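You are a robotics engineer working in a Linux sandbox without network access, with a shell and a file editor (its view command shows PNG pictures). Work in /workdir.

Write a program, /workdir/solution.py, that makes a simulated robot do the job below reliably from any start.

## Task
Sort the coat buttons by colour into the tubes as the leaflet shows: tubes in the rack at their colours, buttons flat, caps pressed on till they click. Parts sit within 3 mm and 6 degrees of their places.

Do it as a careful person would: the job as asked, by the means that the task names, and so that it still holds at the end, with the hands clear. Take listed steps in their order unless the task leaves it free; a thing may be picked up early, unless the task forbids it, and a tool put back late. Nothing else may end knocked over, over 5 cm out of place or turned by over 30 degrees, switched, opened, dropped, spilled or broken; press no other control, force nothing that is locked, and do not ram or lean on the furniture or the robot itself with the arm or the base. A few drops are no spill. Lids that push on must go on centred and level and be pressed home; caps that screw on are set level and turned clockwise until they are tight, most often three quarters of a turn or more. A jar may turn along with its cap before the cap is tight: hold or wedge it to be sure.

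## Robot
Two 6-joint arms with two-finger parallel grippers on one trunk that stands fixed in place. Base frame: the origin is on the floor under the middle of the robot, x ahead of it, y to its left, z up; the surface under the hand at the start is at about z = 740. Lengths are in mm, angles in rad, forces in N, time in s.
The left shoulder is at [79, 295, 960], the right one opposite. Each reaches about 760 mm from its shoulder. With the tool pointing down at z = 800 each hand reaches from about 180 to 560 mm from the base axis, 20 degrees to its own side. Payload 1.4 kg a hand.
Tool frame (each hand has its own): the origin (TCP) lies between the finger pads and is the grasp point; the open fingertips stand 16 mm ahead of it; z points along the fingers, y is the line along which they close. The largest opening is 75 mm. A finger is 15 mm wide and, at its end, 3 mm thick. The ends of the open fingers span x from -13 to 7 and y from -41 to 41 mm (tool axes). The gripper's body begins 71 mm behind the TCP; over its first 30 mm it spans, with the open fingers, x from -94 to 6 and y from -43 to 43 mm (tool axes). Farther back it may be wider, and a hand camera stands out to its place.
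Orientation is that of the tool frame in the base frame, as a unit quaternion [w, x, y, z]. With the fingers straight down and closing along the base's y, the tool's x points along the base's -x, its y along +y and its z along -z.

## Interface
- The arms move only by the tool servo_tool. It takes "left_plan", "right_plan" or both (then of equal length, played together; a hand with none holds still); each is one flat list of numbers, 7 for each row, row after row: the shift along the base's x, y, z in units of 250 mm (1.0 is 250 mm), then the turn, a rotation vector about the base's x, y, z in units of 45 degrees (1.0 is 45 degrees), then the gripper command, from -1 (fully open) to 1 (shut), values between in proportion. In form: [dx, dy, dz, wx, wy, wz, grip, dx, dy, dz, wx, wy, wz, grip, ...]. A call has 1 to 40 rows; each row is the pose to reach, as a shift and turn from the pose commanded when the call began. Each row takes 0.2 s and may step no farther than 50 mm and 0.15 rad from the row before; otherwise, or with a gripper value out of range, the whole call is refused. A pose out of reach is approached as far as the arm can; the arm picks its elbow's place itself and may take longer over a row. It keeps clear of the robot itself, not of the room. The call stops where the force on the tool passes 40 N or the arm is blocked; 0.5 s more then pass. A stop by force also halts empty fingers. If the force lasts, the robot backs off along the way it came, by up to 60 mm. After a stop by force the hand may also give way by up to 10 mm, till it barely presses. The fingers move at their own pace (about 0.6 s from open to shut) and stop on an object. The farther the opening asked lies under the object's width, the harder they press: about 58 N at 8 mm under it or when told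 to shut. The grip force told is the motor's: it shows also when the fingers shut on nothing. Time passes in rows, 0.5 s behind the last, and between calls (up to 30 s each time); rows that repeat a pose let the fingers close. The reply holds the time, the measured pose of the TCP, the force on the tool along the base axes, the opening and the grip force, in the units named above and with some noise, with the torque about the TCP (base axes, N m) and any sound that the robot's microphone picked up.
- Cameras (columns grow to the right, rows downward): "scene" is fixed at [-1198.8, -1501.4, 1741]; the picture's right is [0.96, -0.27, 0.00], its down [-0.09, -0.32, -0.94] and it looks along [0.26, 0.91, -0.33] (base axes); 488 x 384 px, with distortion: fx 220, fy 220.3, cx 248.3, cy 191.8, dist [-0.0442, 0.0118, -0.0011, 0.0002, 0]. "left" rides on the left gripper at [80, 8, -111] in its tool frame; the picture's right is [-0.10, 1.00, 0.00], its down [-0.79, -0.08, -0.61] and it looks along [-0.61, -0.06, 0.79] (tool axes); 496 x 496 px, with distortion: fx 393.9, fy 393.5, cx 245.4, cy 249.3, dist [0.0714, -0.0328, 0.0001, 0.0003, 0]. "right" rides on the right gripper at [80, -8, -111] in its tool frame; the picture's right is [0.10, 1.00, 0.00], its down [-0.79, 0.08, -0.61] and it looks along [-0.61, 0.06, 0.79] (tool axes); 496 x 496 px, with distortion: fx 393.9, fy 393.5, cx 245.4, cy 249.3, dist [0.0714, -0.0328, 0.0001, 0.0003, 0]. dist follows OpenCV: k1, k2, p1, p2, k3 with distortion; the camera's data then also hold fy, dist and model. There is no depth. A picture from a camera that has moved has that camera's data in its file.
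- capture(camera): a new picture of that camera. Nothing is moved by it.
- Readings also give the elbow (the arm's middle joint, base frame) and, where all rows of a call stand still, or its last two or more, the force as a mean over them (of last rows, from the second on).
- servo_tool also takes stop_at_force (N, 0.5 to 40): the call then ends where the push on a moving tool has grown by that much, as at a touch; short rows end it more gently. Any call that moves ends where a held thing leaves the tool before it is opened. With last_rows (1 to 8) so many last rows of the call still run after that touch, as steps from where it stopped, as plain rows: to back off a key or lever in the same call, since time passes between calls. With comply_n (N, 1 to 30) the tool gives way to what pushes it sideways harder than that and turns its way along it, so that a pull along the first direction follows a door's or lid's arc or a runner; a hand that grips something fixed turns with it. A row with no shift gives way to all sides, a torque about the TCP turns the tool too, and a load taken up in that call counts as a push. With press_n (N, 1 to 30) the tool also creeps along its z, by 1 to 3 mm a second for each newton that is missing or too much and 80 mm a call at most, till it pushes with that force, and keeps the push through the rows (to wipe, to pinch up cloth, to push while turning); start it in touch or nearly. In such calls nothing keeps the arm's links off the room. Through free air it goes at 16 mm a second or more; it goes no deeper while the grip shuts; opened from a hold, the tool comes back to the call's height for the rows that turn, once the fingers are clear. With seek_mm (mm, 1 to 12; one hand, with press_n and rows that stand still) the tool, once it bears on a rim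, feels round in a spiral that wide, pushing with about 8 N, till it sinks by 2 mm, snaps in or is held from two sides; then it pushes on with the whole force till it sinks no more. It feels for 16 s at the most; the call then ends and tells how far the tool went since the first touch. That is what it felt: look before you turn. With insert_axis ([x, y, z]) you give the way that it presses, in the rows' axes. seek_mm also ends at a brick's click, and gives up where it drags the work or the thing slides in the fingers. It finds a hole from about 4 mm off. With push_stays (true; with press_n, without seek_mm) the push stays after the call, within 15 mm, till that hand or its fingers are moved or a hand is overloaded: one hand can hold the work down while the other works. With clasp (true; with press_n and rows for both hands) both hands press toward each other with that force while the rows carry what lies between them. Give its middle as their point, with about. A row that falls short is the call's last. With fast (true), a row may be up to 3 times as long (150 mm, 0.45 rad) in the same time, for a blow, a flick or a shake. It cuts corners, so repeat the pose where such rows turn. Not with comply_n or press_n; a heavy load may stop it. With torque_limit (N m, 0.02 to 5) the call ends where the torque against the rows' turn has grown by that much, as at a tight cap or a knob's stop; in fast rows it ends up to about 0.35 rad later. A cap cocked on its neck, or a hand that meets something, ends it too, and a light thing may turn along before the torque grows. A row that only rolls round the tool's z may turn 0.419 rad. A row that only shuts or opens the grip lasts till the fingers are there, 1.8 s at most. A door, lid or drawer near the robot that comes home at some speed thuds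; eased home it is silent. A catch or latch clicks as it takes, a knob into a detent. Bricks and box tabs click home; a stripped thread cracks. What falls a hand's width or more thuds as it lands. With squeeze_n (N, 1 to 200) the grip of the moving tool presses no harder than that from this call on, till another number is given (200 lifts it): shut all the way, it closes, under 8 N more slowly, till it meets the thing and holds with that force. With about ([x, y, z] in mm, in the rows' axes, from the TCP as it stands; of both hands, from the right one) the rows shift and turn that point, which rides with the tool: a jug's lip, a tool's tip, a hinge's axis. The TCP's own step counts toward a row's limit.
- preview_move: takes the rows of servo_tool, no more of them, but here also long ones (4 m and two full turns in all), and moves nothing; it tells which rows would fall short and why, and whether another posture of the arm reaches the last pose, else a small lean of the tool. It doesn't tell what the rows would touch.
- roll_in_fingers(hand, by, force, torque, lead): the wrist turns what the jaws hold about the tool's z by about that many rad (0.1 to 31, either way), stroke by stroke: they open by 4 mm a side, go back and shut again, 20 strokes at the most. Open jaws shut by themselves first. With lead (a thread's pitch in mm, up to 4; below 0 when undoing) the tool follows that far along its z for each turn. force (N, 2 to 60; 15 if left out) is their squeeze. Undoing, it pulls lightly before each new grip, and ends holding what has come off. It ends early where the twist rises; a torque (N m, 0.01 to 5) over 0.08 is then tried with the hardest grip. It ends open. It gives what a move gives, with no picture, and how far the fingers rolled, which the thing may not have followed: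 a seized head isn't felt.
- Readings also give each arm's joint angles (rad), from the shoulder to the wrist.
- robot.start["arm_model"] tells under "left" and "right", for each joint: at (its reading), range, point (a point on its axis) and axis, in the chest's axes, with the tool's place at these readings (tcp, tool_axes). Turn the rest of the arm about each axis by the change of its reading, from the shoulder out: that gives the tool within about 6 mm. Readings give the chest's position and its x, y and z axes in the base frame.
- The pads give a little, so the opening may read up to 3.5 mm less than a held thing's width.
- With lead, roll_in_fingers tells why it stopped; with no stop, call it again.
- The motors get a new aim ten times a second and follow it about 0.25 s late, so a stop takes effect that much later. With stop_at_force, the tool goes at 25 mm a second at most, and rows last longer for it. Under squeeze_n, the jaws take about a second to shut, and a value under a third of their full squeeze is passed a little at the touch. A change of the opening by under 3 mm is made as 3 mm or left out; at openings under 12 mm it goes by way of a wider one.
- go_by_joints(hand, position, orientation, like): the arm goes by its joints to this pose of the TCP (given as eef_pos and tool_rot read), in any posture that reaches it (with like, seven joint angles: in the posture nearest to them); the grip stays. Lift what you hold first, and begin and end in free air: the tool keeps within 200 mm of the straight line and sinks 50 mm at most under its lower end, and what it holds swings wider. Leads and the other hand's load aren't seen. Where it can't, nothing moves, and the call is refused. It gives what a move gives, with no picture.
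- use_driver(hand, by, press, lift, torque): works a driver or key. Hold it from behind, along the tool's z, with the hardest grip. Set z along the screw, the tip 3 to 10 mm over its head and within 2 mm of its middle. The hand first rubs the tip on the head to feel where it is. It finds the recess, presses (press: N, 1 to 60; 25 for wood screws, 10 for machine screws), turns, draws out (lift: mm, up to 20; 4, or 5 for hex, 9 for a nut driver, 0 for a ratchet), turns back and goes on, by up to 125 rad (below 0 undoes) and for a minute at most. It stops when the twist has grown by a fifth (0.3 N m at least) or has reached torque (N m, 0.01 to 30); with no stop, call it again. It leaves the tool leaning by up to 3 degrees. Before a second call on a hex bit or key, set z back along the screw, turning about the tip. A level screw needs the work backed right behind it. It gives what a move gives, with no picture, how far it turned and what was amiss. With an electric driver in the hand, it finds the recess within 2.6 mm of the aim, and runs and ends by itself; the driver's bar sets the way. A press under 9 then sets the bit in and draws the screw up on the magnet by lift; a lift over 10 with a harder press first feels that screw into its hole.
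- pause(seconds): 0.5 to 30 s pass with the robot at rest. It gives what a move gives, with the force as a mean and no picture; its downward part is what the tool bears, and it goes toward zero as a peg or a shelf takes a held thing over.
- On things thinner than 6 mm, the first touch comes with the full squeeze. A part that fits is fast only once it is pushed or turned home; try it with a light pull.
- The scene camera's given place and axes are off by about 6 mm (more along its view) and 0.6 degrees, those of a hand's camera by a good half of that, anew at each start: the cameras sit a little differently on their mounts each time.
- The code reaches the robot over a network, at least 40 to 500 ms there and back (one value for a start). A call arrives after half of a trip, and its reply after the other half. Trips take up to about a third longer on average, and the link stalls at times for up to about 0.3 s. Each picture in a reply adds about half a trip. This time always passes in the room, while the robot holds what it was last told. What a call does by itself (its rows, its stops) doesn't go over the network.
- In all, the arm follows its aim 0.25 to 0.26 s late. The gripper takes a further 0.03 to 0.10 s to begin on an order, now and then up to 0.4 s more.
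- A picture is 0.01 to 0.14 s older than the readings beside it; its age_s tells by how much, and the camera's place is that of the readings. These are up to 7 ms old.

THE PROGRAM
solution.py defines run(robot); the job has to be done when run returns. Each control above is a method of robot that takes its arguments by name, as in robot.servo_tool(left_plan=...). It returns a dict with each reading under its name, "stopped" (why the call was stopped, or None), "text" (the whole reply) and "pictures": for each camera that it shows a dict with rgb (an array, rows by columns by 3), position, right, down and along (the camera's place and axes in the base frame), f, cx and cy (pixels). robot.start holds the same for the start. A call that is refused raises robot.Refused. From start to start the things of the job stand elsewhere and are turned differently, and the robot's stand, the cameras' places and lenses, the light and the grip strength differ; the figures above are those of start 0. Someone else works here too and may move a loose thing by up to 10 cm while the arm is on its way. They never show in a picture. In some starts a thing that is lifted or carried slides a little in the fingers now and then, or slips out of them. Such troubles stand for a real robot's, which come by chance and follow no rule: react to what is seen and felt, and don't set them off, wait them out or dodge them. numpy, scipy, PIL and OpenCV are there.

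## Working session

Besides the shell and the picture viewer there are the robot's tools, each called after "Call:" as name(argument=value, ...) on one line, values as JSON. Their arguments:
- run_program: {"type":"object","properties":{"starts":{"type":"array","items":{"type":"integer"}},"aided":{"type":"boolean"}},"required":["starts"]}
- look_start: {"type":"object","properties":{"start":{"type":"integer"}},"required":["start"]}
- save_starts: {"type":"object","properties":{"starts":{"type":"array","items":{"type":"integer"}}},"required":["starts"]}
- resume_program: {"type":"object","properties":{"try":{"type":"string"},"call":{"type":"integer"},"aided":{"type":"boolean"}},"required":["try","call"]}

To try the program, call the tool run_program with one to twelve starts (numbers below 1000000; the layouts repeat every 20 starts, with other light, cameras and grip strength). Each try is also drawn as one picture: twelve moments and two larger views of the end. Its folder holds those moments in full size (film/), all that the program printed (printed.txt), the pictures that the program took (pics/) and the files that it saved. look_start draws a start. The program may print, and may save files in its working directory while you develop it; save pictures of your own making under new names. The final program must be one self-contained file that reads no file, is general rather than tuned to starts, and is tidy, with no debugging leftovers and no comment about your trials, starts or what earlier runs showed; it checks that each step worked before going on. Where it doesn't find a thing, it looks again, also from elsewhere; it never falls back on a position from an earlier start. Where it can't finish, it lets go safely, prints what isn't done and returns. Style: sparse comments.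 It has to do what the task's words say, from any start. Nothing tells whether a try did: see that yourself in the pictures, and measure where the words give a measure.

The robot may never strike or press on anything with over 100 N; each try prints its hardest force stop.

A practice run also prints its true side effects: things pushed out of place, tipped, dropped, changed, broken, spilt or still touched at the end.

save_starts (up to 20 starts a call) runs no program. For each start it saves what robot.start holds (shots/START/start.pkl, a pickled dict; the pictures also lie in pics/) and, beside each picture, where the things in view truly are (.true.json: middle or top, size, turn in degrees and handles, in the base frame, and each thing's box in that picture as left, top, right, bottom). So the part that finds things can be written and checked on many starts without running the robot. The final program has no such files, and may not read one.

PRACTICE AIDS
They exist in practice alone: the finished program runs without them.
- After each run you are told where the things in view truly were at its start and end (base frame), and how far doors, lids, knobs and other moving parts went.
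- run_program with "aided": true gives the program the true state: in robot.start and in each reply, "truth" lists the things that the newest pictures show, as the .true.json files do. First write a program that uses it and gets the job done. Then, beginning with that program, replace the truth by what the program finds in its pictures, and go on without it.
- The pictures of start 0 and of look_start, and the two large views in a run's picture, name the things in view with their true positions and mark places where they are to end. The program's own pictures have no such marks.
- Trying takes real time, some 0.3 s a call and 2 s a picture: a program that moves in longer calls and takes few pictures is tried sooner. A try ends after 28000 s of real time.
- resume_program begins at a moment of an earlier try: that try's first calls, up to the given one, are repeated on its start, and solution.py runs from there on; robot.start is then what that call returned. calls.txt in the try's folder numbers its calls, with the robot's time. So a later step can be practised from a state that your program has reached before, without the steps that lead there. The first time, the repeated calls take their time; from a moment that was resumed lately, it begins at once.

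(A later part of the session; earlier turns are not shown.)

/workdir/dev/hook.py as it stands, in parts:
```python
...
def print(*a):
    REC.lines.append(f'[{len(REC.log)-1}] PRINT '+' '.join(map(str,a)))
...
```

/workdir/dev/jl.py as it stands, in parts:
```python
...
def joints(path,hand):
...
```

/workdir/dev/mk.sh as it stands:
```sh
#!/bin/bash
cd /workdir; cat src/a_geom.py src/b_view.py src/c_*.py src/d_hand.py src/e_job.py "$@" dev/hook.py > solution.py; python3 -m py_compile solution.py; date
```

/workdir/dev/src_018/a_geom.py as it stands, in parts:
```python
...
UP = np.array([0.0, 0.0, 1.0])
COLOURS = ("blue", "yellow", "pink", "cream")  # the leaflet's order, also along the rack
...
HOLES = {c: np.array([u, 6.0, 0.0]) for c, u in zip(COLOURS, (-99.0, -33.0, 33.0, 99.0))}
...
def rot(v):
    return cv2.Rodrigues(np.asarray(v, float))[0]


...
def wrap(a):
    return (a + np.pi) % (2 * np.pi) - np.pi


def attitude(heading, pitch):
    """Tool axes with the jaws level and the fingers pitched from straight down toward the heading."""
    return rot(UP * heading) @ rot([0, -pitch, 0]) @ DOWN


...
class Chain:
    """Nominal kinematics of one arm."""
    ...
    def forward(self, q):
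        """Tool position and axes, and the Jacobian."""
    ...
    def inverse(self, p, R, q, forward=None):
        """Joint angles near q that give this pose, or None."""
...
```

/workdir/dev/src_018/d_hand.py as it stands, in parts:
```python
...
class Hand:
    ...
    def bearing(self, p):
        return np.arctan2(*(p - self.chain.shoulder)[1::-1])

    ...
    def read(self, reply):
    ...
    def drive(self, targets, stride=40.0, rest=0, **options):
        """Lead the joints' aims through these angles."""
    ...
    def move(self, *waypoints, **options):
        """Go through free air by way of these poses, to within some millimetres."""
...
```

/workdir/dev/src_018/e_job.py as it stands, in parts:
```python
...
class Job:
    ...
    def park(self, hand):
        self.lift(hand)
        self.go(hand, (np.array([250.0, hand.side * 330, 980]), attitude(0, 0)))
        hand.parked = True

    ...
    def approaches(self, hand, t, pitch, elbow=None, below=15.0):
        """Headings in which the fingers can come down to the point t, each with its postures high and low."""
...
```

```bash
cd /workdir && cat > dev/lay2.py <<'E'
exec(open('dev/lib.py').read())
import json
TX=dict(yellow=-108,cream=-36,blue=36,pink=108); CX=dict(pink=-108,blue=-36,cream=36,yellow=108)
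def layout(s):
    T={}
    for f in glob.glob(f'shots/{s}/**/*.true.json',recursive=True):
        j=json.load(open(f)); j=j if isinstance(j,list) else j.get('things',j)
        for t in j: T[t['name']+str(t.get('centre'))]=t
    T=list(T.values()); rk=[t for t in T if t['name']=='tube rack'][0]
    tb=[(TX[t['name'].split('-')[0]],np.array(t['centre'][:2])) for t in T if t['name'].endswith('-banded tube')]; tb.sort(key=lambda a:a[0])
    d=tb[-1][1]-tb[0][1] if len(tb)>1 else np.array([np.cos(.16),np.sin(.16)]); ang=np.arctan2(d[1],d[0]); F=rot(UP*ang); o=np.r_[tb[0][1],744]-F@[tb[0][0],36,0]
    Y=rot(UP*np.radians(rk['yaw'])); Y=Y if Y[:,0]@F[:,1]<0 else Y@rot(UP*np.pi)
    return dict(o=o,F=F,ang=ang,rack=(np.r_[rk['centre'][:2],764],Y),tubes={c:o+F@[x,36,0] for c,x in TX.items()},caps={c:o+F@[x,-35,0] for c,x in CX.items()},
        buttons=[np.r_[t['centre'][:2],744] for t in T if t['name']=='coat button'])
if __name__=='__main__':
  for s in range(20):
    L=layout(s); B=(np.array(L['buttons'])-L['o'])@L['F']
    print(s,'tray',L['o'][:2].round(),'ang %.0f'%np.degrees(L['ang']),'rack',((L['rack'][0]-L['o'])@L['F'])[:2].round(),'%.0f'%np.degrees(wrap(np.arctan2(*L['rack'][1][1::-1,0])-L['ang']+np.pi/2)),'buttons',len(B),B.min(0)[:2].round(),B.max(0)[:2].round())
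E
python3 dev/lay2.py
```

```text
0 tray [ 481. -286.] ang -2 rack [ 30. 310.] 6 buttons 10 [-137.  527.] [ 34. 643.]
1 tray [ 416. -195.] ang -18 rack [-126.  275.] -5 buttons 10 [-303.  473.] [-106.  619.]
2 tray [ 533. -172.] ang 17 rack [ 56. 273.] 49 buttons 8 [ 16. 456.] [206. 607.]
3 tray [ 424. -395.] ang -10 rack [-151.  283.] 81 buttons 11 [-225.  453.] [-42. 592.]
4 tray [ 515. -331.] ang -6 rack [-113.  287.] -24 buttons 11 [-303.  495.] [-114.  643.]
5 tray [ 348. -286.] ang -17 rack [ -1. 303.] 26 buttons 9 [-196.  482.] [-43. 636.]
6 tray [ 519. -392.] ang -16 rack [-212.  243.] 79 buttons 11 [-352.  454.] [-169.  576.]
7 tray [ 359. -200.] ang -1 rack [ -5. 263.] -40 buttons 11 [-85. 476.] [ 97. 596.]
8 tray [ 436. -214.] ang 8 rack [-58. 233.] 72 buttons 9 [-68. 434.] [ 88. 561.]
9 tray [ 398. -291.] ang 15 rack [ 76. 237.] 63 buttons 11 [ 48. 388.] [248. 539.]
10 tray [ 556. -223.] ang 9 rack [ 26. 269.] 8 buttons 9 [-73. 482.] [ 99. 609.]
11 tray [ 401. -317.] ang -10 rack [-22. 223.] -59 buttons 5 [-86. 385.] [ 48. 497.]
12 tray [ 422. -302.] ang 2 rack [ 56. 294.] 75 buttons 7 [-52. 446.] [103. 575.]
13 tray [ 402. -345.] ang -25 rack [-93. 302.] 74 buttons 11 [-350.  451.] [-163.  598.]
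14 tray [ 327. -260.] ang 6 rack [102. 276.] 6 buttons 9 [ -7. 498.] [149. 625.]
15 tray [ 408. -157.] ang 6 rack [ 20. 211.] -89 buttons 10 [-16. 457.] [155. 579.]
16 tray [ 384. -174.] ang 4 rack [ 41. 265.] -3 buttons 11 [-72. 495.] [114. 621.]
17 tray [ 535. -214.] ang -3 rack [-41. 271.] 20 buttons 10 [-216.  477.] [-35. 602.]
18 tray [ 451. -377.] ang -22 rack [-78. 283.] -27 buttons 8 [-298.  458.] [-102.  566.]
19 tray [ 402. -367.] ang -16 rack [-27. 296.] 11 buttons 11 [-270.  458.] [-77. 616.]
```

```bash
cd /workdir && cat > dev/plan.py <<'E'
exec(open('dev/lay2.py').read().split("if __name__")[0])
class Rb: pass
rb=Rb(); rb.start=pickle.load(open('shots/0/start.pkl','rb')); job=Job(rb)
Job.SWINGS=(0,.3,-.3,.6,-.6,.9,-.9,1.2,-1.2,1.5,-1.5,1.8,-1.8)
def least(h,t):
    for p in np.arange(0,.9,.04):
        a=next(job.approaches(h,t,p),None)
        if a: return round(np.degrees(p)),round(a[0]-h.bearing(t),1)
    return 99,0
for s in range(20):
    L=layout(s); t,Y=L['rack']; H={c:t+Y@HOLES[c] for c in COLOURS}
    pl={c:[least(h,H[c]+UP*20)[0] for h in job.hands] for c in COLOURS}
    f=lambda a:f'{a[0]}'+(f'/{a[1]}' if a[1] else '')
    print(s,'place L',[pl[c][0] for c in COLOURS],'R',[pl[c][1] for c in COLOURS],'tubes',' '.join(f(least(job.right,L['tubes'][c]+UP*24)) for c in COLOURS),'caps',' '.join(f(least(job.right,L['caps'][c]+UP*5)) for c in COLOURS),'buttons',' '.join(f(a) for a in sorted(least(job.left,b+UP*3) for b in L['buttons'])[-3:]))
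E
time python3 dev/plan.py
```

```text
0 place L [9, 16, 23, 30] R [34, 28, 21, 16] tubes 2 0 16 0 caps 0 16 0 2 buttons 0 0 5
1 place L [0, 0, 0, 0] R [32, 21, 7, 0] tubes 0 0 7 0 caps 0 0 0 0 buttons 0 0 0
2 place L [0, 2, 14, 28] R [25, 30, 34, 41] tubes 16 0 30 2 caps 2 30 0 16 buttons 7 9 16
3 place L [0, 0, 9, 21] R [0, 0, 0, 0] tubes 0 0 7 0 caps 0 7 0 0 buttons 0 0 2
4 place L [9, 11, 14, 16] R [21, 9, 0, 0] tubes 9 0 23 0 caps 0 23 0 9 buttons 0 0 0/0.9
5 place L [0, 2, 11, 23] R [18, 11, 5, 0] tubes 0 0/0.6 0 0 caps 0 0 0/1.2 0 buttons 0 0 0
6 place L [0, 7, 18, 30] R [0, 0, 0, 0] tubes 11 0 25 0 caps 0 25 0 11 buttons 0 2 2
7 place L [0, 0, 0, 0] R [23, 11, 0, 0] tubes 0 0/0.6 0 0 caps 0 0 0/0.9 0 buttons 0 0 0
8 place L [0, 0, 0, 9] R [0, 0, 0, 7] tubes 0 0 9 0 caps 0 9 0 0 buttons 0 0 0
9 place L [0, 2, 14, 25] R [0, 0, 5, 11] tubes 0 0/0.3 0 0 caps 0 0 0 0 buttons 0 0 5
10 place L [7, 16, 23, 34] R [37, 32, 28, 25] tubes 18 0 32 5 caps 5 32 0 18 buttons 2 7 14
11 place L [25, 21, 16, 11] R [11, 0, 0, 0] tubes 0 0 2 0 caps 0 0 0/0.3 0 buttons 2 5 11
12 place L [0, 7, 18, 30] R [0, 9, 16, 25] tubes 0 0 5 0 caps 0 5 0 0 buttons 0 0 5
13 place L [0, 7, 18, 32] R [2, 5, 7, 11] tubes 0 0 2 0 caps 0 0 0/0.3 0 buttons 0 0 0
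14 place L [0, 0, 5, 14] R [16, 9, 2, 0] tubes 0 0/1.2 0 0 caps 0 0 0/1.5 0 buttons 0 0 0/0.9
15 place L [11, 2, 0, 0] R [25, 14, 5, 0] tubes 0 0 9 0 caps 0 5 0 0 buttons 0 0 2
16 place L [0, 0, 0, 5] R [32, 21, 11, 2] tubes 0 0 2 0 caps 0 0 0/0.3 0 buttons 0 0 0/0.6
17 place L [2, 9, 18, 28] R [34, 30, 23, 21] tubes 16 0 30 2 caps 0 28 0 11 buttons 0 0 5
18 place L [30, 28, 25, 25] R [25, 11, 0, 0] tubes 0 0 11 0 caps 0 9 0 0 buttons 2 5 11
19 place L [9, 16, 25, 34] R [16, 7, 0, 0] tubes 0 0 2 0 caps 0 2 0/-0.3 0 buttons 0 0 0
real	1m51.021s
user	1m51.060s
sys	0m0.061s
```

```bash
cd /workdir && cat dev/jl.py | head -30; python3 - <<'E'
import sys; sys.argv=['x']
exec(open('dev/jl.py').read().split("if __name__")[0])
out=joints('runs/018_start10/log.pkl','right'); prev=None
for i,n,q,qa,p,pa,o in out:
    if 50<=i<=122:
        jr=np.array(o['right_joint angles'])[Chain.JOINTS]
        if prev is not None: print(i,'dp',(p-prev[2]).round(1),'dq',((q-prev[0])*1e3).round(1)[:4],'daim',((qa-prev[1])*1e3).round(1)[:4],'lag',((qa-q)*1e3).round(1)[:4],'q2 %.2f'%q[2])
        prev=(q,qa,p)
E
```

```text
import sys,pickle,numpy as np
sys.path.insert(0,'/workdir')
exec(open('/workdir/src/a_geom.py').read())
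np.set_printoptions(suppress=True,precision=1,linewidth=200)
def joints(path,hand):
    L=pickle.load(open(path,'rb')); log=L[0] if isinstance(L,tuple) else L
    st=log[0][2]; ch=Chain(st['arm_model'][hand],np.array(st['chest position'],float))
    aim=(ch.tcp,ch.tool); q=ch.rest; out=[]
    for i,(n,kw,o) in enumerate(log):
        if n!='servo_tool' or hand+'_plan' not in kw: continue
        rows=np.array(kw[hand+'_plan']).reshape(-1,7); r=rows[-1]
        aim=(aim[0]+r[:3]*250,rot(r[3:6]*np.pi/4)@aim[1])
        w,x,y,z=o[hand+'_tool_rot']; p=np.array(o[hand+'_eef_pos']); R=Rotation.from_quat([x,y,z,w]).as_matrix()
        q=ch.inverse(p,R,np.array(o[hand+'_joint angles'])[Chain.JOINTS]); qa=ch.inverse(*aim,q)
        out.append((i,len(rows),q,qa,p,aim[0],o))
        if o['stopped']: aim=(p,R)
    return out
if __name__=='__main__':
    out=joints(sys.argv[1],sys.argv[2]); a,b=int(sys.argv[3]),int(sys.argv[4])
    for k in range(1,len(out)):
        i,n,q,qa,p,pa,o=out[k]
        if a<=i<=b: print(i,n,'dcmd',(qa-out[k-1][3])*1e3,'dq',(q-out[k-1][2])*1e3,'lag',(qa-q)*1e3)
52 dp [ -0.2   0.2 -13.9] dq [  0.3  27.8  14.  -42.2] daim [  2.9  27.7  17.6 -46.6] lag [ -2.3  17.1   7.7 -13.2] q2 1.63
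53 dp [ 0.1  1.7 -7.8] dq [  3.8  15.6  11.5 -33.4] daim [  1.2  15.3   3.8 -20.8] lag [-4.9 16.7 -0.  -0.6] q2 1.64
54 dp [-0.3 -0.1 -1.4] dq [-1.7  3.7 -2.5  2.6] daim [-0.  0. -0.  0.] lag [-3.2 13.   2.4 -3.2] q2 1.64
55 dp [-7.  -1.1 79.1] dq [   0.5 -153.9  -96.3  275.7] daim [   3.7 -174.2 -129.1  292.8] lag [ -0.   -7.3 -30.4  13.9] q2 1.54
57 dp [-63.  325.4  15.8] dq [ 558.4  509.  -975.2  441.6] daim [  559.6   546.  -1001.9   457.1] lag [  1.2  29.7 -57.1  29.4] q2 0.57
58 dp [  0.9   3.5 -35.3] dq [  1.9  56.6  20.4 -57.9] daim [  4.9  29.1  84.1 -93.2] lag [ 4.2  2.2  6.5 -5.9] q2 0.59
60 dp [ -1.    2.1 -25.6] dq [   2.9    5.2   92.8 -101.4] daim [   3.9  -24.3  116.1 -123. ] lag [  5.2 -27.3  29.8 -27.5] q2 0.68
61 dp [ 1.6  2.7 -4.5] dq [  0.9  -1.1  28.  -44.2] daim [  1.   -2.1  22.8 -39.1] lag [  5.3 -28.3  24.7 -22.4] q2 0.71
63 dp [-2.5 -1.3 -4.9] dq [  1.6  -9.1  35.1 -20.9] daim [  0.3  -4.9  16.7 -11.2] lag [  4.  -24.1   6.2 -12.7] q2 0.74
64 dp [1.9 1.8 4. ] dq [ 0.2 -5.1  0.7 -9.6] daim [ -3.1  -3.  -19.   -2.8] lag [  0.6 -22.  -13.5  -5.9] q2 0.74
65 dp [ 2.1 -1.6 -1.6] dq [-5.2  2.9  1.1 -5. ] daim [-2.1 15.1 23.1 -6.3] lag [ 3.7 -9.8  8.4 -7.3] q2 0.75
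66 dp [0.5 0.1 1.1] dq [  0.2   4.5 -14.1  11. ] daim [-5.1 10.1  3.3 -3.3] lag [ -1.6  -4.3  25.8 -21.7] q2 0.73
67 dp [ 1.6  0.7 -3.6] dq [ -1.   -1.7  23.3 -33.2] daim [-2.2 13.6  3.  -4. ] lag [-2.8 11.   5.5  7.6] q2 0.75
68 dp [-0.1 -0.1 -0.4] dq [-0.  -1.6  5.1 -4.1] daim [-0.9 -1.1  3.9  6.9] lag [-3.7 11.5  4.3 18.6] q2 0.76
69 dp [-0.3 -0.6  0.3] dq [-0.5 -1.1 -0.3  4.2] daim [-0.9  1.   1.5  8. ] lag [-4.  13.6  6.1 22.5] q2 0.76
70 dp [-0.3 -0.7 -0.6] dq [-1.   0.4 -0.1  3.1] daim [-0.4  4.2  3.9 -0.5] lag [-3.4 17.4 10.2 18.8] q2 0.76
71 dp [-0.1  0.  -0.5] dq [ 0.1  0.4  1.1 -1.2] daim [ 1.   5.8  1.9 -9.4] lag [-2.4 22.8 10.9 10.6] q2 0.76
72 dp [-0.1  0.   0.1] dq [ 0.5  3.9 -9.7  8.9] daim [  0.8   3.8 -10.    3.5] lag [-2.1 22.7 10.7  5.2] q2 0.75
73 dp [ 0.5  0.9 -0.3] dq [  0.5   7.  -12.3   4.7] daim [  1.1   5.1   4.  -11.9] lag [ -1.5  20.8  27.  -11.4] q2 0.74
74 dp [0.8 1.7 0. ] dq [  1.7  -2.1   9.2 -17.5] daim [1.2 4.8 2.5 3.5] lag [-2.  27.7 20.4  9.6] q2 0.75
75 dp [-0.4  0.4  0.1] dq [ 0.6 -4.3  9.6 -8.1] daim [ 2.2  2.9  2.9 10.4] lag [-0.4 34.9 13.6 28.2] q2 0.76
77 dp [-0.4 -0.7  1.2] dq [-0.8 -1.1 -4.7  9.8] daim [ -0.4 -26.1 -30.9 -19.4] lag [  0.1  10.  -12.6  -1. ] q2 0.75
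78 dp [-3.  -1.6  4.9] dq [  1.9  -1.3 -25.9  45.8] daim [  0.9   3.8 -41.4  64.7] lag [ -1.   15.1 -28.2  17.9] q2 0.73
80 dp [ -2.2  -2.7 -10.1] dq [ -0.7   1.3  32.1 -21.4] daim [ -0.2 -15.5  47.  -31.4] lag [ -0.5  -1.7 -13.3   7.9] q2 0.76
81 dp [ 0.  -0.1  1. ] dq [-0.1 -1.6 -0.9  2.5] daim [  0.1 -13.6  -9.9   3.8] lag [ -0.2 -13.8 -22.4   9.3] q2 0.76
82 dp [ 4.6  4.  15.4] dq [ -0.5  -9.3 -30.1  11.9] daim [  0.1 -10.1  -6.5  -1.4] lag [  0.3 -14.6   1.2  -4.1] q2 0.73
83 dp [-2.5 -1.7 -6.8] dq [ 1.2  3.9 12.6 -2.8] daim [ 0.  31.2  3.5 10.9] lag [-0.9 12.7 -7.9  9.6] q2 0.74
84 dp [-0.4  0.  -1.5] dq [ 0.3  1.8  1.6 -1.7] daim [  0.4   2.1  13.  -19.1] lag [-0.7 13.   3.5 -7.8] q2 0.74
85 dp [ 0.8  0.2 -2.7] dq [ -1.1   3.8   4.7 -11.3] daim [ 0.5  3.   2.7 -7.4] lag [ 1.  12.2  1.5 -3.9] q2 0.75
86 dp [-0.2  0.  -0.8] dq [ 0.1  2.9 -3.4  2.7] daim [-0.1  1.4  6.1 -5.7] lag [  0.8  10.7  11.1 -12.3] q2 0.74
87 dp [-0.1  0.1 -0.3] dq [ 0.3  0.3  0.6 -0.9] daim [-0.1  3.   1.5 -3.8] lag [  0.5  13.5  12.  -15.2] q2 0.74
88 dp [ 0.4 -0.1  0.3] dq [-0.6  1.4 -3.9  2.6] daim [-0.   3.3  0.9 -3.2] lag [  1.1  15.4  16.8 -21. ] q2 0.74
89 dp [ 2.6  1.7 -0.6] dq [ -0.8  -3.4  18.  -32.7] daim [-0.2  5.5  4.1 -7.5] lag [ 1.8 24.3  2.9  4.2] q2 0.76
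90 dp [0.5 0.5 0.4] dq [ 0.6 -0.6  1.3 -4.5] daim [-0.2  2.7  4.9  9.2] lag [ 1.  27.6  6.5 17.9] q2 0.76
92 dp [ 0.2 -0.1  1.3] dq [ -0.9   4.9 -16.6  15.5] daim [ -1.8 -19.9 -19.8 -12.8] lag [  0.2   2.9   3.3 -10.3] q2 0.74
93 dp [-3.2 -1.6  7.4] dq [  2.6   9.6 -61.2  78.1] daim [ -0.1   3.4 -49.2  78.9] lag [-2.6 -3.3 15.3 -9.4] q2 0.68
95 dp [ -1.9  -3.1 -10. ] dq [ -2.4   0.5  33.  -20.4] daim [ 0.9 13.5  5.5 -5.4] lag [  0.7   9.8 -12.2   5.6] q2 0.71
96 dp [1.  2.1 1.9] dq [ 1.9  2.  -7.6 -3. ] daim [  0.4 -20.3  -6.4  -8. ] lag [ -0.8 -12.5 -11.    0.5] q2 0.71
97 dp [ 0.1  0.1 -0.3] dq [-0.6 -0.8  3.5 -4. ] daim [ 0.9 -4.   9.8 -8. ] lag [  0.7 -15.6  -4.6  -3.4] q2 0.71
98 dp [-0.3 -0.1  0.6] dq [ 0.2 -2.9  3.3 -0.4] daim [ 0.4 -3.2 -1.5 -0.5] lag [  0.9 -15.9  -9.5  -3.4] q2 0.71
99 dp [1.9 1.9 5.8] dq [ 1.  -3.7 -9.8  0.9] daim [ 0.4 -1.8 -1.4 -2.6] lag [  0.3 -14.   -1.1  -6.9] q2 0.70
100 dp [-1.4 -0.9 -3.8] dq [0.1 4.4 2.3 2.1] daim [ 1.2 27.7  1.8  7. ] lag [ 1.4  9.3 -1.6 -2.1] q2 0.71
101 dp [ 0.2  0.7 -2.2] dq [ 0.9  3.7  2.3 -8. ] daim [ 0.6  1.7  8.6 -8. ] lag [ 1.1  7.3  4.8 -2.1] q2 0.71
102 dp [1.2 1.9 0. ] dq [  0.4  -1.5   8.6 -19. ] daim [ 0.2  1.1  7.2 -6.9] lag [ 1.   9.9  3.4 10.1] q2 0.72
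103 dp [ 0.7 -0.8 -0.3] dq [-1.  -2.3  6.3 -5.2] daim [-0.7  0.2  2.8  9.6] lag [ 1.3 12.4 -0.1 24.9] q2 0.72
104 dp [-0.9  0.1 -0.6] dq [ 0.4 -3.   8.  -4.5] daim [-0.3  2.1 12.7  3.2] lag [ 0.7 17.5  4.6 32.5] q2 0.73
105 dp [ 0.6 -0.8 -0.4] dq [-1.9 -4.3 11.4 -9.4] daim [-0.7  4.   3.7  3. ] lag [ 1.9 25.8 -3.2 44.9] q2 0.74
106 dp [ 0.3 -0.4 -0.1] dq [-0.3  0.7 -1.4  1.4] daim [-1.3  2.3 -2.2  8.9] lag [ 1.  27.4 -3.9 52.3] q2 0.74
107 dp [0.2 0.  0.1] dq [-0.  -2.6  5.9 -5.6] daim [-0.8  3.3 15.4  0.4] lag [ 0.2 33.3  5.6 58.3] q2 0.75
108 dp [-0.2  0.  -0.3] dq [ 0.2 -0.8  2.8 -2. ] daim [-0.6  4.6  1.9  4.1] lag [-0.6 38.8  4.7 64.5] q2 0.75
109 dp [ 0.1 -0.3  0. ] dq [-0.7  2.6 -6.2  6. ] daim [-0.5  4.7  3.5  3.3] lag [-0.3 41.  14.4 61.8] q2 0.74
111 dp [0.3 0.6 2.6] dq [ 0.  -1.9 -5.2  4.3] daim [ -0.5 -33.6 -28.2 -54.2] lag [-0.8  9.3 -8.6  3.3] q2 0.74
112 dp [-1.9 -3.   2.2] dq [ -0.5   1.9 -22.   39.9] daim [ -0.2   1.1 -27.3  45.1] lag [ -0.5   8.5 -13.9   8.4] q2 0.72
114 dp [ 0.5  0.6 -2.9] dq [ -0.5  -0.2  14.5 -20. ] daim [  0.3 -17.7  35.5 -28.7] lag [ 0.3 -9.1  7.  -0.3] q2 0.73
115 dp [-1.6  0.9 -1.2] dq [ 3.7 -1.8  8.  -5.5] daim [ 0.1  6.7  5.1 -9.4] lag [-3.4 -0.5  4.  -4.2] q2 0.74
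116 dp [ 0.4 -0.3  0.2] dq [-0.9  0.4 -1.6  1.2] daim [ 0.7  9.9  2.1 -6.3] lag [ -1.7   8.9   7.7 -11.6] q2 0.74
117 dp [-0.4  0.3 -0.3] dq [ 0.3 -1.   3.5 -3. ] daim [ 0.5  3.9  0.1 -4.2] lag [ -1.6  13.9   4.4 -12.9] q2 0.74
118 dp [-0.1  0.2 -0.3] dq [ 0.4  0.8 -0.4 -0.4] daim [  0.1   5.7   4.8 -11. ] lag [ -1.9  18.7   9.6 -23.5] q2 0.74
119 dp [4.8 2.2 0.7] dq [ -3.5   1.3   6.4 -31.6] daim [ 0.1  7.   1.7 -8.1] lag [ 1.8 24.4  4.8 -0. ] q2 0.75
121 dp [0.2 1.2 0.8] dq [  2.2  -4.5   9.5 -12.5] daim [  0.1 -18.7 -13.    2.8] lag [ -0.4  10.3 -17.6  15.3] q2 0.76
122 dp [-5.3 -5.2  3.5] dq [ -0.5  -5.4 -21.   62.7] daim [  0.5 -20.6 -37.2  72.2] lag [  0.6  -4.9 -33.8  24.7] q2 0.74
```

```bash
cd /workdir && python3 - <<'E'
import sys; sys.argv=['x']
exec(open('dev/jl.py').read().split("if __name__")[0])
L=pickle.load(open('runs/018_start10/log.pkl','rb'))[0]; st=L[0][2]; ch=Chain(st['arm_model']['right'],np.array(st['chest position'],float))
out=joints('runs/018_start10/log.pkl','right'); prev=None
for i,n,q,qa,p,pa,o in out:
    if 52<=i<=70 or 92<=i<=101:
        J=ch.forward(q)[2]; tau=-J.T@np.r_[o['right_contact_force'],1e3*np.array(o['right_wrist_torque'])]
        if prev is not None: print(i,n,'dt %.2f'%(o['t']-prev[3]),'dq',((q-prev[0])*1e3).round(1)[1:4],'lag',((qa-q)*1e3).round(1)[1:4],'tau/K',(tau/np.array([80,80,80,10,10,10])).round(1)[1:4],'lead',(pa-p).round(1))
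        prev=(q,qa,p,o['t'])
print(L[66][2]['text'])
E
```

```text
53 1 dt 1.00 dq [ 15.6  11.5 -33.4] lag [16.7 -0.  -0.6] tau/K [13.9  8.2 16.7] lead [-2.5 -1.4 -8.4]
54 6 dt 3.10 dq [ 3.7 -2.5  2.6] lag [13.   2.4 -3.2] tau/K [  9.   -1.7 -24.4] lead [-2.2 -1.3 -7. ]
55 5 dt 1.80 dq [-153.9  -96.3  275.7] lag [ -7.3 -30.4  13.9] tau/K [ -8.8  -7.7 -23. ] lead [ 6.7  1.1 12.8]
57 12 dt 3.30 dq [ 509.  -975.2  441.6] lag [ 29.7 -57.1  29.4] tau/K [ -28.4  -34.4 -239. ] lead [ 0.3  2.4 -0.5]
58 2 dt 1.30 dq [ 56.6  20.4 -57.9] lag [ 2.2  6.5 -5.9] tau/K [ 12.8  22.9 184.9] lead [-2.6  2.1 -3.1]
60 4 dt 2.00 dq [   5.2   92.8 -101.4] lag [-27.3  29.8 -27.5] tau/K [4.6 2.2 0.6] lead [-1.2  4.8  9. ]
61 1 dt 0.90 dq [ -1.1  28.  -44.2] lag [-28.3  24.7 -22.4] tau/K [ 13.7  20.2 136. ] lead [-0.9  4.9 11. ]
63 1 dt 1.40 dq [ -9.1  35.1 -20.9] lag [-24.1   6.2 -12.7] tau/K [ 1.3  3.7 26.8] lead [ 0.7  5.8 14.1]
64 2 dt 1.30 dq [-5.1  0.7 -9.6] lag [-22.  -13.5  -5.9] tau/K [ -29.   -32.6 -188. ] lead [ 4.   6.3 19.5]
65 3 dt 1.40 dq [ 2.9  1.1 -5. ] lag [-9.8  8.4 -7.3] tau/K [ -19.1  -28.1 -183.5] lead [-1.5  2.8  3.8]
66 2 dt 1.20 dq [  4.5 -14.1  11. ] lag [ -4.3  25.8 -21.7] tau/K [ -12.3  -19.7 -134.3] lead [-0.5 -1.  -4.3]
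67 2 dt 1.20 dq [ -1.7  23.3 -33.2] lag [11.   5.5  7.6] tau/K [ 37.5  41.1 225.5] lead [-2.4 -4.2 -9.7]
68 1 dt 0.90 dq [-1.6  5.1 -4.1] lag [11.5  4.3 18.6] tau/K [ 30.6  31.9 171.2] lead [ -3.5  -6.2 -10.9]
69 1 dt 0.90 dq [-1.1 -0.3  4.2] lag [13.6  6.1 22.5] tau/K [ 27.   26.2 135. ] lead [ -4.3  -7.6 -13.2]
70 1 dt 1.00 dq [ 0.4 -0.1  3.1] lag [17.4 10.2 18.8] tau/K [ 27.2  23.3 106.7] lead [ -4.9  -8.3 -16.6]
92 2 dt 21.50 dq [  7.8 -16.7   2.2] lag [  2.9   3.3 -10.3] tau/K [ -21.7  -30.7 -199.2] lead [ 0.7  0.6 -1.7]
93 2 dt 1.10 dq [  9.6 -61.2  78.1] lag [-3.3 15.3 -9.4] tau/K [ 11.1  19.2 140.4] lead [ 0.2 -1.8 -2.5]
95 2 dt 1.70 dq [  0.5  33.  -20.4] lag [  9.8 -12.2   5.6] tau/K [  8.8  23.5 189.3] lead [ 0.2  0.2 -2.2]
96 3 dt 1.40 dq [ 2.  -7.6 -3. ] lag [-12.5 -11.    0.5] tau/K [ 2.9 10.3 88.1] lead [ 3.5  2.5 11.7]
97 1 dt 0.90 dq [-0.8  3.5 -4. ] lag [-15.6  -4.6  -3.4] tau/K [ 15.9  23.8 162.9] lead [ 2.9  2.8 11.7]
98 1 dt 1.00 dq [-2.9  3.3 -0.4] lag [-15.9  -9.5  -3.4] tau/K [-13.3 -12.4 -62.8] lead [ 3.8  3.6 13.7]
99 1 dt 0.90 dq [-3.7 -9.8  0.9] lag [-14.   -1.1  -6.9] tau/K [-15.  -15.5 -86.1] lead [2.6 2.5 9.9]
100 3 dt 1.40 dq [4.4 2.3 2.1] lag [ 9.3 -1.6 -2.1] tau/K [ -1.4  -7.2 -64.3] lead [-0.9  0.1 -4.9]
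101 1 dt 0.90 dq [ 3.7  2.3 -8. ] lag [ 7.3  4.8 -2.1] tau/K [12.5 13.8 78.6] lead [-1.9 -0.7 -6. ]
t: 97.1
left_eef_pos: [264.3, 330.7, 978.6]
left_tool_rot: [0.015, -0.037, 0.999, -0.007]
left_contact_force: [0.1, -0.5, 0.1]
left_wrist_torque: [0.01, -0.02, -0.02]
left_width: 75.0
left_gripper_force: 0.1
left_joint angles: [-0.148, -0.108, 0.0, 1.929, 1.293, 1.553, -0.073]
left_elbow: [51.9, 299.1, 1222.1]
right_eef_pos: [511.9, 147.9, 817.4]
right_tool_rot: [0.309, -0.337, 0.878, 0.145]
right_contact_force: [-4.6, -4.6, -0.2]
right_wrist_torque: [0.02, -0.07, 0.0]
right_width: 35.3
right_gripper_force: 14.3
right_joint angles: [0.771, 1.189, 0.0, 0.737, 0.52, 1.548, 0.047]
right_elbow: [250.0, -114.9, 1058.1]
right joints allow a turn about the tool's z of: [1.92, -2.094]
chest position: [-0.0, 0.1, 960.1]
chest axes: [[1.0, 0.0, 0.0], [0.0, 1.0, 0.0], [0.0, 0.0, 1.0]]
```

```bash
cd /workdir && cat > dev/e6.py <<'E'


def run(robot):
    job = Job(robot); h = job.right
    job.park(job.left); job.park(h)
    rng = np.random.default_rng(0)
    def byj(q):
        p, R, _ = h.chain.forward(q); x, y, z, w = Rotation.from_matrix(R).as_quat()
        like = np.insert(q, 2, 0.0)
        h.read(robot.go_by_joints(hand=h.name, position=list(p), orientation=[w, x, y, z], like=list(like)))
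        h.aim = p, R; h.q_aim = h.q_goal = q
    for r, pitch in ((605, 0.62), (540, 0.42)):
        R = attitude(0, pitch); p = np.array([79.0 + r, -295, 830])
        for mode in ('servo', 'joints'):
            h.move((p + UP * 20, R), rest=1)
            print('MODE', mode, r, h.q)
            seq = [(0, 0, 10), (0, 0, 6), (0, 0, 4), (0, 0, 2), (0, 0, 0), (0, 0, -2), (2, 0, -2), (4, 0, -2), (6, 0, -2), (4, 0, -2), (2, 0, -2), (0, 0, -2), (-2, 0, -2), (-2, 0, 2), (-2, 0, 6), (-2, 0, 10), (-2, 0, 14), (-2, 0, 18), (-2, 0, 14), (-2, 0, 10), (-2, 0, 6), (-2, 0, 2), (-2, 0, -2)]
            for d in seq:
                q = h.chain.inverse(p + d, R, h.q_aim); q0, a0, t0 = h.q, h.q_aim, h.reply['t']
                byj(q) if mode == 'joints' else h.drive([q], stride=8.0)
                h.q_goal = q
                print(d, 'at', h.chain.forward(h.q)[0] - p, 'dq', (h.q - q0)[1:4] * 1e3, 'da', (q - a0)[1:4] * 1e3, 'lag', (q - h.q)[1:4] * 1e3, round(h.reply['t'] - t0, 1))
    print(h.reply['text'][-600:])
    job.park(h)
E
dev/mk.sh dev/e6.py
```

```text
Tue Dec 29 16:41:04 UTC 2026
```

Call:
run_program(starts=[10], aided=true)

```text
start 10: the program ran to its end; ended at 105 s after 100 calls; force stops 0; side effects: none; picture: runs/019_start10/film.png
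truly, at the start (base frame, mm): tube rack middle [539.0, 46.0, 752.0], turned -73.0 degrees; coat button middle [455.0, 370.0, 747.0], turned -32.0 degrees; coat button middle [546.0, 323.0, 747.0], turned -83.0 degrees; coat button middle [405.0, 257.0, 747.0], turned -83.0 degrees; yellow-banded tube middle [444.0, -205.0, 763.0], turned -81.0 degrees; coat button middle [431.0, 313.0, 747.0], turned -45.0 degrees; coat button middle [524.0, 263.0, 747.0], turned -4.0 degrees; coat button middle [401.0, 368.0, 747.0], turned -30.0 degrees; coat button middle [487.0, 319.0, 747.0], turned -40.0 degrees; coat button middle [577.0, 268.0, 747.0], turned -42.0 degrees; coat button middle [465.0, 257.0, 747.0], turned -86.0 degrees; tube cap middle [526.0, -264.0, 751.0], turned -81.0 degrees; tube cap middle [668.0, -243.0, 751.0], turned -81.0 degrees; tube cap middle [454.0, -275.0, 751.0], turned -81.0 degrees; tube cap middle [597.0, -253.0, 751.0], turned -81.0 degrees; coat button tray middle [489.0, 318.0, 746.0], turned -87.0 degrees
truly, at the end (base frame, mm): tube rack middle [539.0, 46.0, 752.0], turned -73.0 degrees; blue-banded tube middle [586.0, -183.0, 763.0], turned -81.0 degrees; coat button middle [455.0, 370.0, 747.0], turned -32.0 degrees; coat button middle [546.0, 323.0, 747.0], turned -83.0 degrees; coat button middle [405.0, 257.0, 747.0], turned -83.0 degrees; yellow-banded tube middle [444.0, -205.0, 763.0], turned -81.0 degrees; coat button middle [431.0, 313.0, 747.0], turned -45.0 degrees; coat button middle [524.0, 263.0, 747.0], turned -4.0 degrees; pink-banded tube middle [657.0, -172.0, 763.0], turned -81.0 degrees; coat button middle [401.0, 368.0, 747.0], turned -30.0 degrees; coat button middle [487.0, 319.0, 747.0], turned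 -40.0 degrees; coat button middle [577.0, 268.0, 747.0], turned -42.0 degrees; cream-banded tube middle [515.0, -194.0, 763.0], turned -81.0 degrees; coat button middle [465.0, 257.0, 747.0], turned -86.0 degrees; tube cap middle [526.0, -264.0, 751.0], turned -81.0 degrees; tube cap middle [668.0, -243.0, 751.0], turned -81.0 degrees
```

```bash
cd /workdir && sed -E 's/^\[[0-9]+\] PRINT //' runs/019_start10/dbg.txt | tr -s ' ' | cut -c1-130 | head -98
```

```text
MODE servo 605 [0.0 1.2 0.5 0.8 1.6 0.0]
(0, 0, 10) at [-2.2 -0.5 5.9] dq [ 14.5 24.0 -25.9] da [ -9.8 59.2 -49.4] lag [ 4.7 -22.0 8.6] 1.2
(0, 0, 6) at [-0.7 -0.3 4.6] dq [ 5.7 -4.3 -5.8] da [ -1.7 19.1 -17.5] lag [-2.6 1.5 -3.1] 0.9
(0, 0, 4) at [-2.6 -0.4 -1.2] dq [ 3.2 12.5 -5.6] da [-0.6 9.0 -8.4] lag [-6.4 -2.1 -6.0] 0.9
(0, 0, 2) at [-2.8 -0.6 -5.4] dq [ -2.3 21.2 -18.9] da [-0.3 8.6 -8.3] lag [ -4.4 -14.7 4.7] 1.0
(0, 0, 0) at [-3.2 -0.4 -9.7] dq [ 2.4 11.3 -11.2] da [-0.1 8.2 -8.1] lag [ -7.0 -17.8 7.8] 0.9
(0, 0, -2) at [-2.9 -0.4 -9.5] dq [ 3.1 -6.9 3.8] da [ 0.0 7.9 -7.9] lag [-10.0 -3.0 -3.9] 1.0
(2, 0, -2) at [ 5.0 -0.6 7.7] dq [ -9.8 -32.2 2.2] da [ 23.2 -46.1 22.8] lag [ 23.0 -16.8 16.8] 1.2
(4, 0, -2) at [ 5.5 -1.0 2.3] dq [ 27.2 -36.2 17.2] da [ 27.1 -54.2 27.0] lag [ 22.9 -34.8 26.6] 1.1
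(6, 0, -2) at [ 7.9 -0.9 4.4] dq [ 21.7 -49.7 23.6] da [ 34.3 -68.8 34.5] lag [ 35.5 -53.9 37.4] 1.4
(4, 0, -2) at [ 0.2 -0.5 -15.2] dq [16.4 27.6 -1.6] da [-34.3 68.9 -34.5] lag [-15.2 -12.5 4.5] 1.1
(2, 0, -2) at [ -2.0 -0.2 -14.6] dq [-23.2 43.4 -18.2] da [-27.1 54.1 -27.0] lag [-19.1 -1.9 -4.3] 1.1
(0, 0, -2) at [ -4.4 -0.7 -15.2] dq [-22.7 46.9 -22.3] da [-23.2 46.1 -22.9] lag [-19.5 -2.7 -4.9] 1.2
(-2, 0, -2) at [ -5.2 -0.3 -14.9] dq [-12.8 25.1 -14.1] da [-20.6 40.8 -20.2] lag [-27.3 13.1 -10.9] 1.1
(-2, 0, 2) at [ -5.9 -0.6 -14.8] dq [-1.6 1.8 2.3] da [ -0.7 -14.4 15.2] lag [-26.5 -3.2 2.0] 1.0
(-2, 0, 6) at [-5.1 -0.7 -9.3] dq [ -3.6 -13.0 12.2] da [ -0.1 -15.6 15.7] lag [-23.0 -5.8 5.5] 0.9
(-2, 0, 10) at [-5.5 -0.4 -6.5] dq [-4.8 -1.5 6.3] da [ 0.6 -17.0 16.4] lag [-17.6 -21.3 15.6] 0.9
(-2, 0, 14) at [-1.5 -0.6 7.0] dq [ -1.8 -42.4 25.2] da [ 1.4 -18.6 17.2] lag [-14.4 2.5 7.6] 1.1
(-2, 0, 18) at [-0.2 -0.3 18.1] dq [ -0.4 -39.8 32.0] da [ 2.3 -20.4 18.1] lag [-11.6 21.8 -6.3] 0.9
(-2, 0, 14) at [-1.0 -0.3 12.6] dq [ -3.0 26.2 -19.4] da [ -2.3 20.4 -18.1] lag [-10.9 16.0 -5.0] 0.9
(-2, 0, 10) at [-2.5 -1.9 6.1] dq [ 3.1 16.1 -10.3] da [ -1.4 18.6 -17.2] lag [-15.4 18.5 -11.8] 1.0
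(-2, 0, 6) at [-5.7 -0.4 -6.0] dq [ 4.6 32.4 -20.5] da [ -0.6 17.0 -16.4] lag [-20.5 3.1 -7.8] 1.0
(-2, 0, 2) at [-3.5 -0.4 -6.1] dq [ 4.0 -4.3 -7.9] da [ 0.1 15.6 -15.7] lag [-24.4 23.0 -15.6] 0.9
(-2, 0, -2) at [ -4.9 -0.4 -12.1] dq [ 1.4 18.5 -13.6] da [ 0.7 14.4 -15.2] lag [-25.1 18.9 -17.1] 0.9
MODE joints 605 [0.0 1.2 0.5 0.8 1.6 0.0]
(0, 0, 10) at [ 1.9 -0.5 19.8] dq [ 9.3 -5.6 -14.5] da [ -9.8 59.3 -49.5] lag [11.2 10.6 -7.1] 0.9
(0, 0, 6) at [ 0.3 -0.6 9.4] dq [ 9.0 18.2 -14.5] da [ -1.7 19.1 -17.5] lag [ 0.6 11.6 -10.1] 1.0
(0, 0, 4) at [-1.4 -0.1 2.3] dq [ -0.5 25.7 -17.0] da [-0.6 9.0 -8.4] lag [ 0.5 -5.2 -1.5] 0.9
(0, 0, 2) at [-1.0 -0.4 1.3] dq [-0.4 5.5 -7.0] da [-0.3 8.6 -8.3] lag [ 0.5 -2.1 -2.8] 1.0
(0, 0, 0) at [-0.6 -0.1 -1.0] dq [ 4.3 0.6 -4.9] da [-0.1 8.2 -8.1] lag [-3.9 5.5 -5.9] 0.9
(0, 0, -2) at [-0.3 -0.4 -1.2] dq [-1.3 4.2 -4.8] da [ 0.0 7.9 -7.9] lag [-2.5 9.2 -9.1] 1.0
(2, 0, -2) at [2.8 0.2 3.7] dq [ -0.9 -11.5 -2.1] da [ 23.2 -46.1 22.8] lag [ 21.6 -25.4 15.9] 0.9
(4, 0, -2) at [ 5.4 -0.3 3.8] dq [ 25.2 -49.5 21.7] da [ 27.1 -54.2 27.0] lag [ 23.5 -30.0 21.2] 1.0
(6, 0, -2) at [ 6.0 -0.5 2.3] dq [ 22.0 -39.8 22.3] da [ 34.3 -68.8 34.5] lag [ 35.8 -59.0 33.4] 1.0
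(4, 0, -2) at [ 1.2 -0.1 -11.6] dq [18.2 6.9 4.0] da [-34.3 68.9 -34.5] lag [-16.7 3.0 -5.2] 1.0
(2, 0, -2) at [ -2.2 -0.1 -14.1] dq [-27.3 62.0 -28.4] da [-27.1 54.1 -27.0] lag [-16.5 -4.9 -3.7] 1.0
(0, 0, -2) at [ -4.3 -0.2 -13.4] dq [-24.1 45.3 -21.2] da [-23.2 46.1 -22.9] lag [-15.6 -4.2 -5.4] 1.0
(-2, 0, -2) at [ -5.3 -0.3 -14.2] dq [-10.2 23.4 -13.2] da [-20.6 40.8 -20.2] lag [-26.1 13.3 -12.4] 0.9
(-2, 0, 2) at [ -5.8 -0.4 -12.5] dq [-9.9 13.6 -5.6] da [ -0.7 -14.4 15.2] lag [-16.9 -14.8 8.3] 0.9
(-2, 0, 6) at [-3.7 -0.4 -5.6] dq [ -4.8 -13.6 7.6] da [ -0.1 -15.6 15.7] lag [-12.2 -16.8 16.5] 1.0
(-2, 0, 10) at [-3.6 -0.2 -0.1] dq [ -4.2 -12.8 15.1] da [ 0.6 -17.0 16.4] lag [ -7.4 -21.0 17.8] 0.9
(-2, 0, 14) at [-2.5 -0.4 7.4] dq [ 1.9 -31.7 25.4] da [ 1.4 -18.6 17.2] lag [-7.9 -7.9 9.7] 1.0
(-2, 0, 18) at [-1.2 -0.1 17.5] dq [ -7.1 -21.9 18.8] da [ 2.3 -20.4 18.1] lag [ 1.4 -6.5 8.9] 0.9
(-2, 0, 14) at [-3.1 -0.0 9.7] dq [ 7.5 11.0 -5.8] da [ -2.3 20.4 -18.1] lag [-8.3 3.0 -3.4] 1.0
(-2, 0, 10) at [-3.1 0.1 6.8] dq [ -1.0 13.4 -12.4] da [ -1.4 18.6 -17.2] lag [-8.7 8.1 -8.2] 0.9
(-2, 0, 6) at [-4.8 -0.1 -1.1] dq [ 0.9 26.2 -19.0] da [ -0.6 17.0 -16.4] lag [-10.2 -1.1 -5.6] 1.0
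(-2, 0, 2) at [-5.4 -0.3 -7.8] dq [ 3.7 17.7 -17.6] da [ 0.1 15.6 -15.7] lag [-13.8 -3.2 -3.8] 1.0
(-2, 0, -2) at [-3.5 -0.2 -7.2] dq [ 0.7 -0.5 -8.4] da [ 0.7 14.4 -15.2] lag [-13.8 11.8 -10.5] 0.9
MODE servo 540 [0.0 1.1 0.8 0.9 1.6 0.0]
(0, 0, 10) at [-2.8 -0.2 3.9] dq [ -0.6 34.0 -29.1] da [ 2.5 34.9 -37.4] lag [-11.4 1.4 -7.4] 1.1
(0, 0, 6) at [-3.2 -0.8 -1.2] dq [ 2.9 14.2 -15.2] da [ 1.7 12.7 -14.4] lag [-12.7 -0.1 -6.6] 0.9
(0, 0, 4) at [-3.4 -0.3 -3.5] dq [-0.0 9.2 -9.2] da [ 0.9 6.1 -7.1] lag [-11.7 -3.2 -4.5] 1.0
(0, 0, 2) at [-3.2 -0.2 -4.9] dq [-0.9 7.6 -8.8] da [ 1.1 5.9 -7.0] lag [-9.8 -4.9 -2.7] 0.9
(0, 0, 0) at [-2.9 0.3 -6.0] dq [-0.3 5.3 -7.0] da [ 1.1 5.8 -6.9] lag [-8.4 -4.4 -2.6] 1.0
(0, 0, -2) at [-2.2 -0.1 -5.6] dq [-2.3 3.7 -5.7] da [ 1.2 5.6 -6.8] lag [-4.9 -2.5 -3.7] 0.9
(2, 0, -2) at [ 0.2 0.5 -2.3] dq [ 1.1 -13.5 4.1] da [ 13.5 -25.9 12.4] lag [ 7.5 -14.9 4.6] 1.0
(4, 0, -2) at [5.2 0.5 5.1] dq [ 0.9 -26.8 7.5] da [ 14.0 -27.0 13.0] lag [ 20.6 -15.1 10.1] 0.9
(6, 0, -2) at [6.7 0.4 3.2] dq [ 15.5 -22.8 9.7] da [ 14.7 -28.4 13.7] lag [ 19.8 -20.7 14.1] 0.9
(4, 0, -2) at [ 4.3 0.2 -0.4] dq [ 1.4 9.1 -0.4] da [-14.7 28.4 -13.7] lag [ 3.7 -1.4 0.8] 1.1
(2, 0, -2) at [-0.7 -0.3 -8.3] dq [ 5.9 15.1 1.4] da [-14.0 27.0 -13.0] lag [-16.3 10.5 -13.6] 0.9
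(0, 0, -2) at [ -3.5 -0.4 -11.1] dq [-11.0 31.5 -16.6] da [-13.5 25.9 -12.4] lag [-18.8 4.9 -9.4] 0.9
(-2, 0, -2) at [ -5.5 -0.2 -11.5] dq [-12.7 26.0 -13.3] da [-13.0 24.8 -11.9] lag [-19.1 3.7 -7.9] 1.0
(-2, 0, 2) at [ -5.4 -0.4 -10.4] dq [-3.1 2.1 -0.9] da [ -2.6 -11.0 13.6] lag [-18.5 -9.3 6.5] 1.0
(-2, 0, 6) at [-6.5 -0.5 -9.2] dq [-1.6 -2.7 8.5] da [ -2.3 -11.6 13.9] lag [-19.2 -18.3 11.8] 0.9
(-2, 0, 10) at [-5.8 -0.5 -4.7] dq [ -2.2 -13.3 13.1] da [ -1.9 -12.2 14.1] lag [-18.9 -17.2 12.9] 1.0
(-2, 0, 14) at [-4.5 -0.5 1.7] dq [ -1.3 -22.2 19.5] da [ -1.6 -12.9 14.5] lag [-19.2 -7.9 7.8] 0.9
(-2, 0, 18) at [-6.0 -0.5 4.0] dq [-1.5 -7.7 15.4] da [ -1.2 -13.6 14.8] lag [-19.0 -13.8 7.2] 0.9
(-2, 0, 14) at [-5.2 -0.1 4.6] dq [-1.6 1.6 -4.3] da [ 1.2 13.6 -14.8] lag [-16.2 -1.8 -3.3] 1.0
(-2, 0, 10) at [-3.1 -0.4 3.6] dq [ 5.4 -5.0 -6.2] da [ 1.6 12.9 -14.5] lag [-19.9 16.0 -11.5] 0.9
(-2, 0, 6) at [-5.2 -0.3 -2.0] dq [ -1.8 24.5 -16.8] da [ 1.9 12.2 -14.1] lag [-16.2 3.8 -8.9] 0.9
(-2, 0, 2) at [-3.2 0.0 -3.2] dq [ 1.3 4.1 -13.6] da [ 2.3 11.6 -13.9] lag [-15.2 11.3 -9.2] 1.0
(-2, 0, -2) at [-4.2 -1.0 -7.7] dq [ 0.1 17.2 -15.0] da [ 2.6 11.0 -13.6] lag [-12.8 5.1 -7.8] 1.1
MODE joints 540 [0.0 1.1 0.8 0.9 1.6 0.0]
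(0, 0, 10) at [-0.2 -0.2 11.1] dq [ 0.9 26.5 -25.4] da [ 2.6 34.7 -37.3] lag [ 0.3 3.9 -5.1] 0.9
(0, 0, 6) at [-0.2 -0.5 7.5] dq [ 1.3 11.9 -13.1] da [ 1.7 12.7 -14.4] lag [ 0.8 4.7 -6.4] 1.0
(0, 0, 4) at [ 0.1 -0.2 6.3] dq [-0.4 6.0 -7.6] da [ 0.9 6.1 -7.1] lag [ 2.1 4.8 -5.9] 0.9
(0, 0, 2) at [ 0.4 -0.5 4.9] dq [ 2.7 0.4 -3.1] da [ 1.1 5.9 -7.0] lag [ 0.5 10.3 -9.7] 1.0
(0, 0, 0) at [ 0.4 -0.7 3.5] dq [ -2.4 10.6 -10.1] da [ 1.1 5.8 -6.9] lag [ 4.0 5.5 -6.5] 1.0
(0, 0, -2) at [-0.5 -0.3 -0.1] dq [ 5.1 3.2 -2.5] da [ 1.2 5.6 -6.8] lag [ 0.2 7.9 -10.9] 0.9
(2, 0, -2) at [-0.1 -0.6 0.6] dq [-3.7 5.3 -5.4] da [ 13.5 -25.9 12.4] lag [ 17.4 -23.3 6.9] 0.9
(4, 0, -2) at [ 5.4 -0.3 4.3] dq [ 12.5 -35.3 8.2] da [ 14.0 -27.0 13.0] lag [ 18.9 -15.0 11.7] 1.0
(6, 0, -2) at [ 7.4 -0.4 3.9] dq [ 14.5 -26.3 11.8] da [ 14.7 -28.4 13.7] lag [ 19.1 -17.2 13.7] 0.9
(4, 0, -2) at [ 7.5 -0.3 3.9] dq [ 0.7 -1.4 0.7] da [-14.7 28.4 -13.7] lag [ 3.7 12.6 -0.7] 1.0
(2, 0, -2) at [ 0.3 -0.3 -7.0] dq [ 1.9 33.1 -6.3] da [-14.0 27.0 -13.0] lag [-12.2 6.5 -7.4] 0.9
(0, 0, -2) at [ -3.6 -0.6 -13.0] dq [ -2.5 26.1 -11.0] da [-13.5 25.9 -12.4] lag [-23.2 6.3 -8.7] 1.0
(-2, 0, -2) at [ -4.7 -0.4 -11.9] dq [-11.6 18.5 -9.2] da [-13.0 24.8 -11.9] lag [-24.5 12.6 -11.4] 1.0
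(-2, 0, 2) at [ -4.4 -0.4 -10.1] dq [-2.4 -2.1 2.6] da [ -2.6 -11.0 13.6] lag [-24.7 3.7 -0.4] 1.0
(-2, 0, 6) at [-5.7 -0.4 -7.1] dq [-10.6 8.5 2.2] da [ -2.3 -11.6 13.9] lag [-16.3 -16.3 11.3] 0.9
(-2, 0, 10) at [-6.3 -0.5 -5.1] dq [ 1.2 -11.1 14.3] da [ -1.9 -12.2 14.1] lag [-19.4 -17.4 11.2] 1.0
(-2, 0, 14) at [-4.5 -0.4 1.2] dq [ -1.5 -20.9 16.1] da [ -1.6 -12.9 14.5] lag [-19.5 -9.4 9.5] 0.9
(-2, 0, 18) at [-5.1 -0.0 3.8] dq [-2.4 -6.2 10.5] da [ -1.2 -13.6 14.8] lag [-18.4 -16.7 13.8] 1.0
(-2, 0, 14) at [-4.8 -0.6 4.1] dq [ 1.9 -4.8 2.9] da [ 1.2 13.6 -14.8] lag [-19.1 1.7 -3.9] 0.9
(-2, 0, 10) at [-3.7 -0.4 2.8] dq [ 1.9 2.3 -8.1] da [ 1.6 12.9 -14.5] lag [-19.4 12.3 -10.3] 1.0
(-2, 0, 6) at [-2.8 0.7 1.4] dq [ -3.1 12.9 -16.0] da [ 1.9 12.2 -14.1] lag [-14.4 11.6 -8.4] 0.9
(-2, 0, 2) at [-3.5 -0.3 -2.8] dq [ 0.9 14.6 -13.5] da [ 2.3 11.6 -13.9] lag [-13.0 8.7 -8.7] 0.9
(-2, 0, -2) at [-4.8 -0.3 -8.3] dq [ 1.9 17.4 -15.0] da [ 2.6 11.0 -13.6] lag [-12.3 2.3 -7.3] 1.0
.2, 0.1, 0.4]
left_wrist_torque: [0.01, -0.05, 0.03]
```

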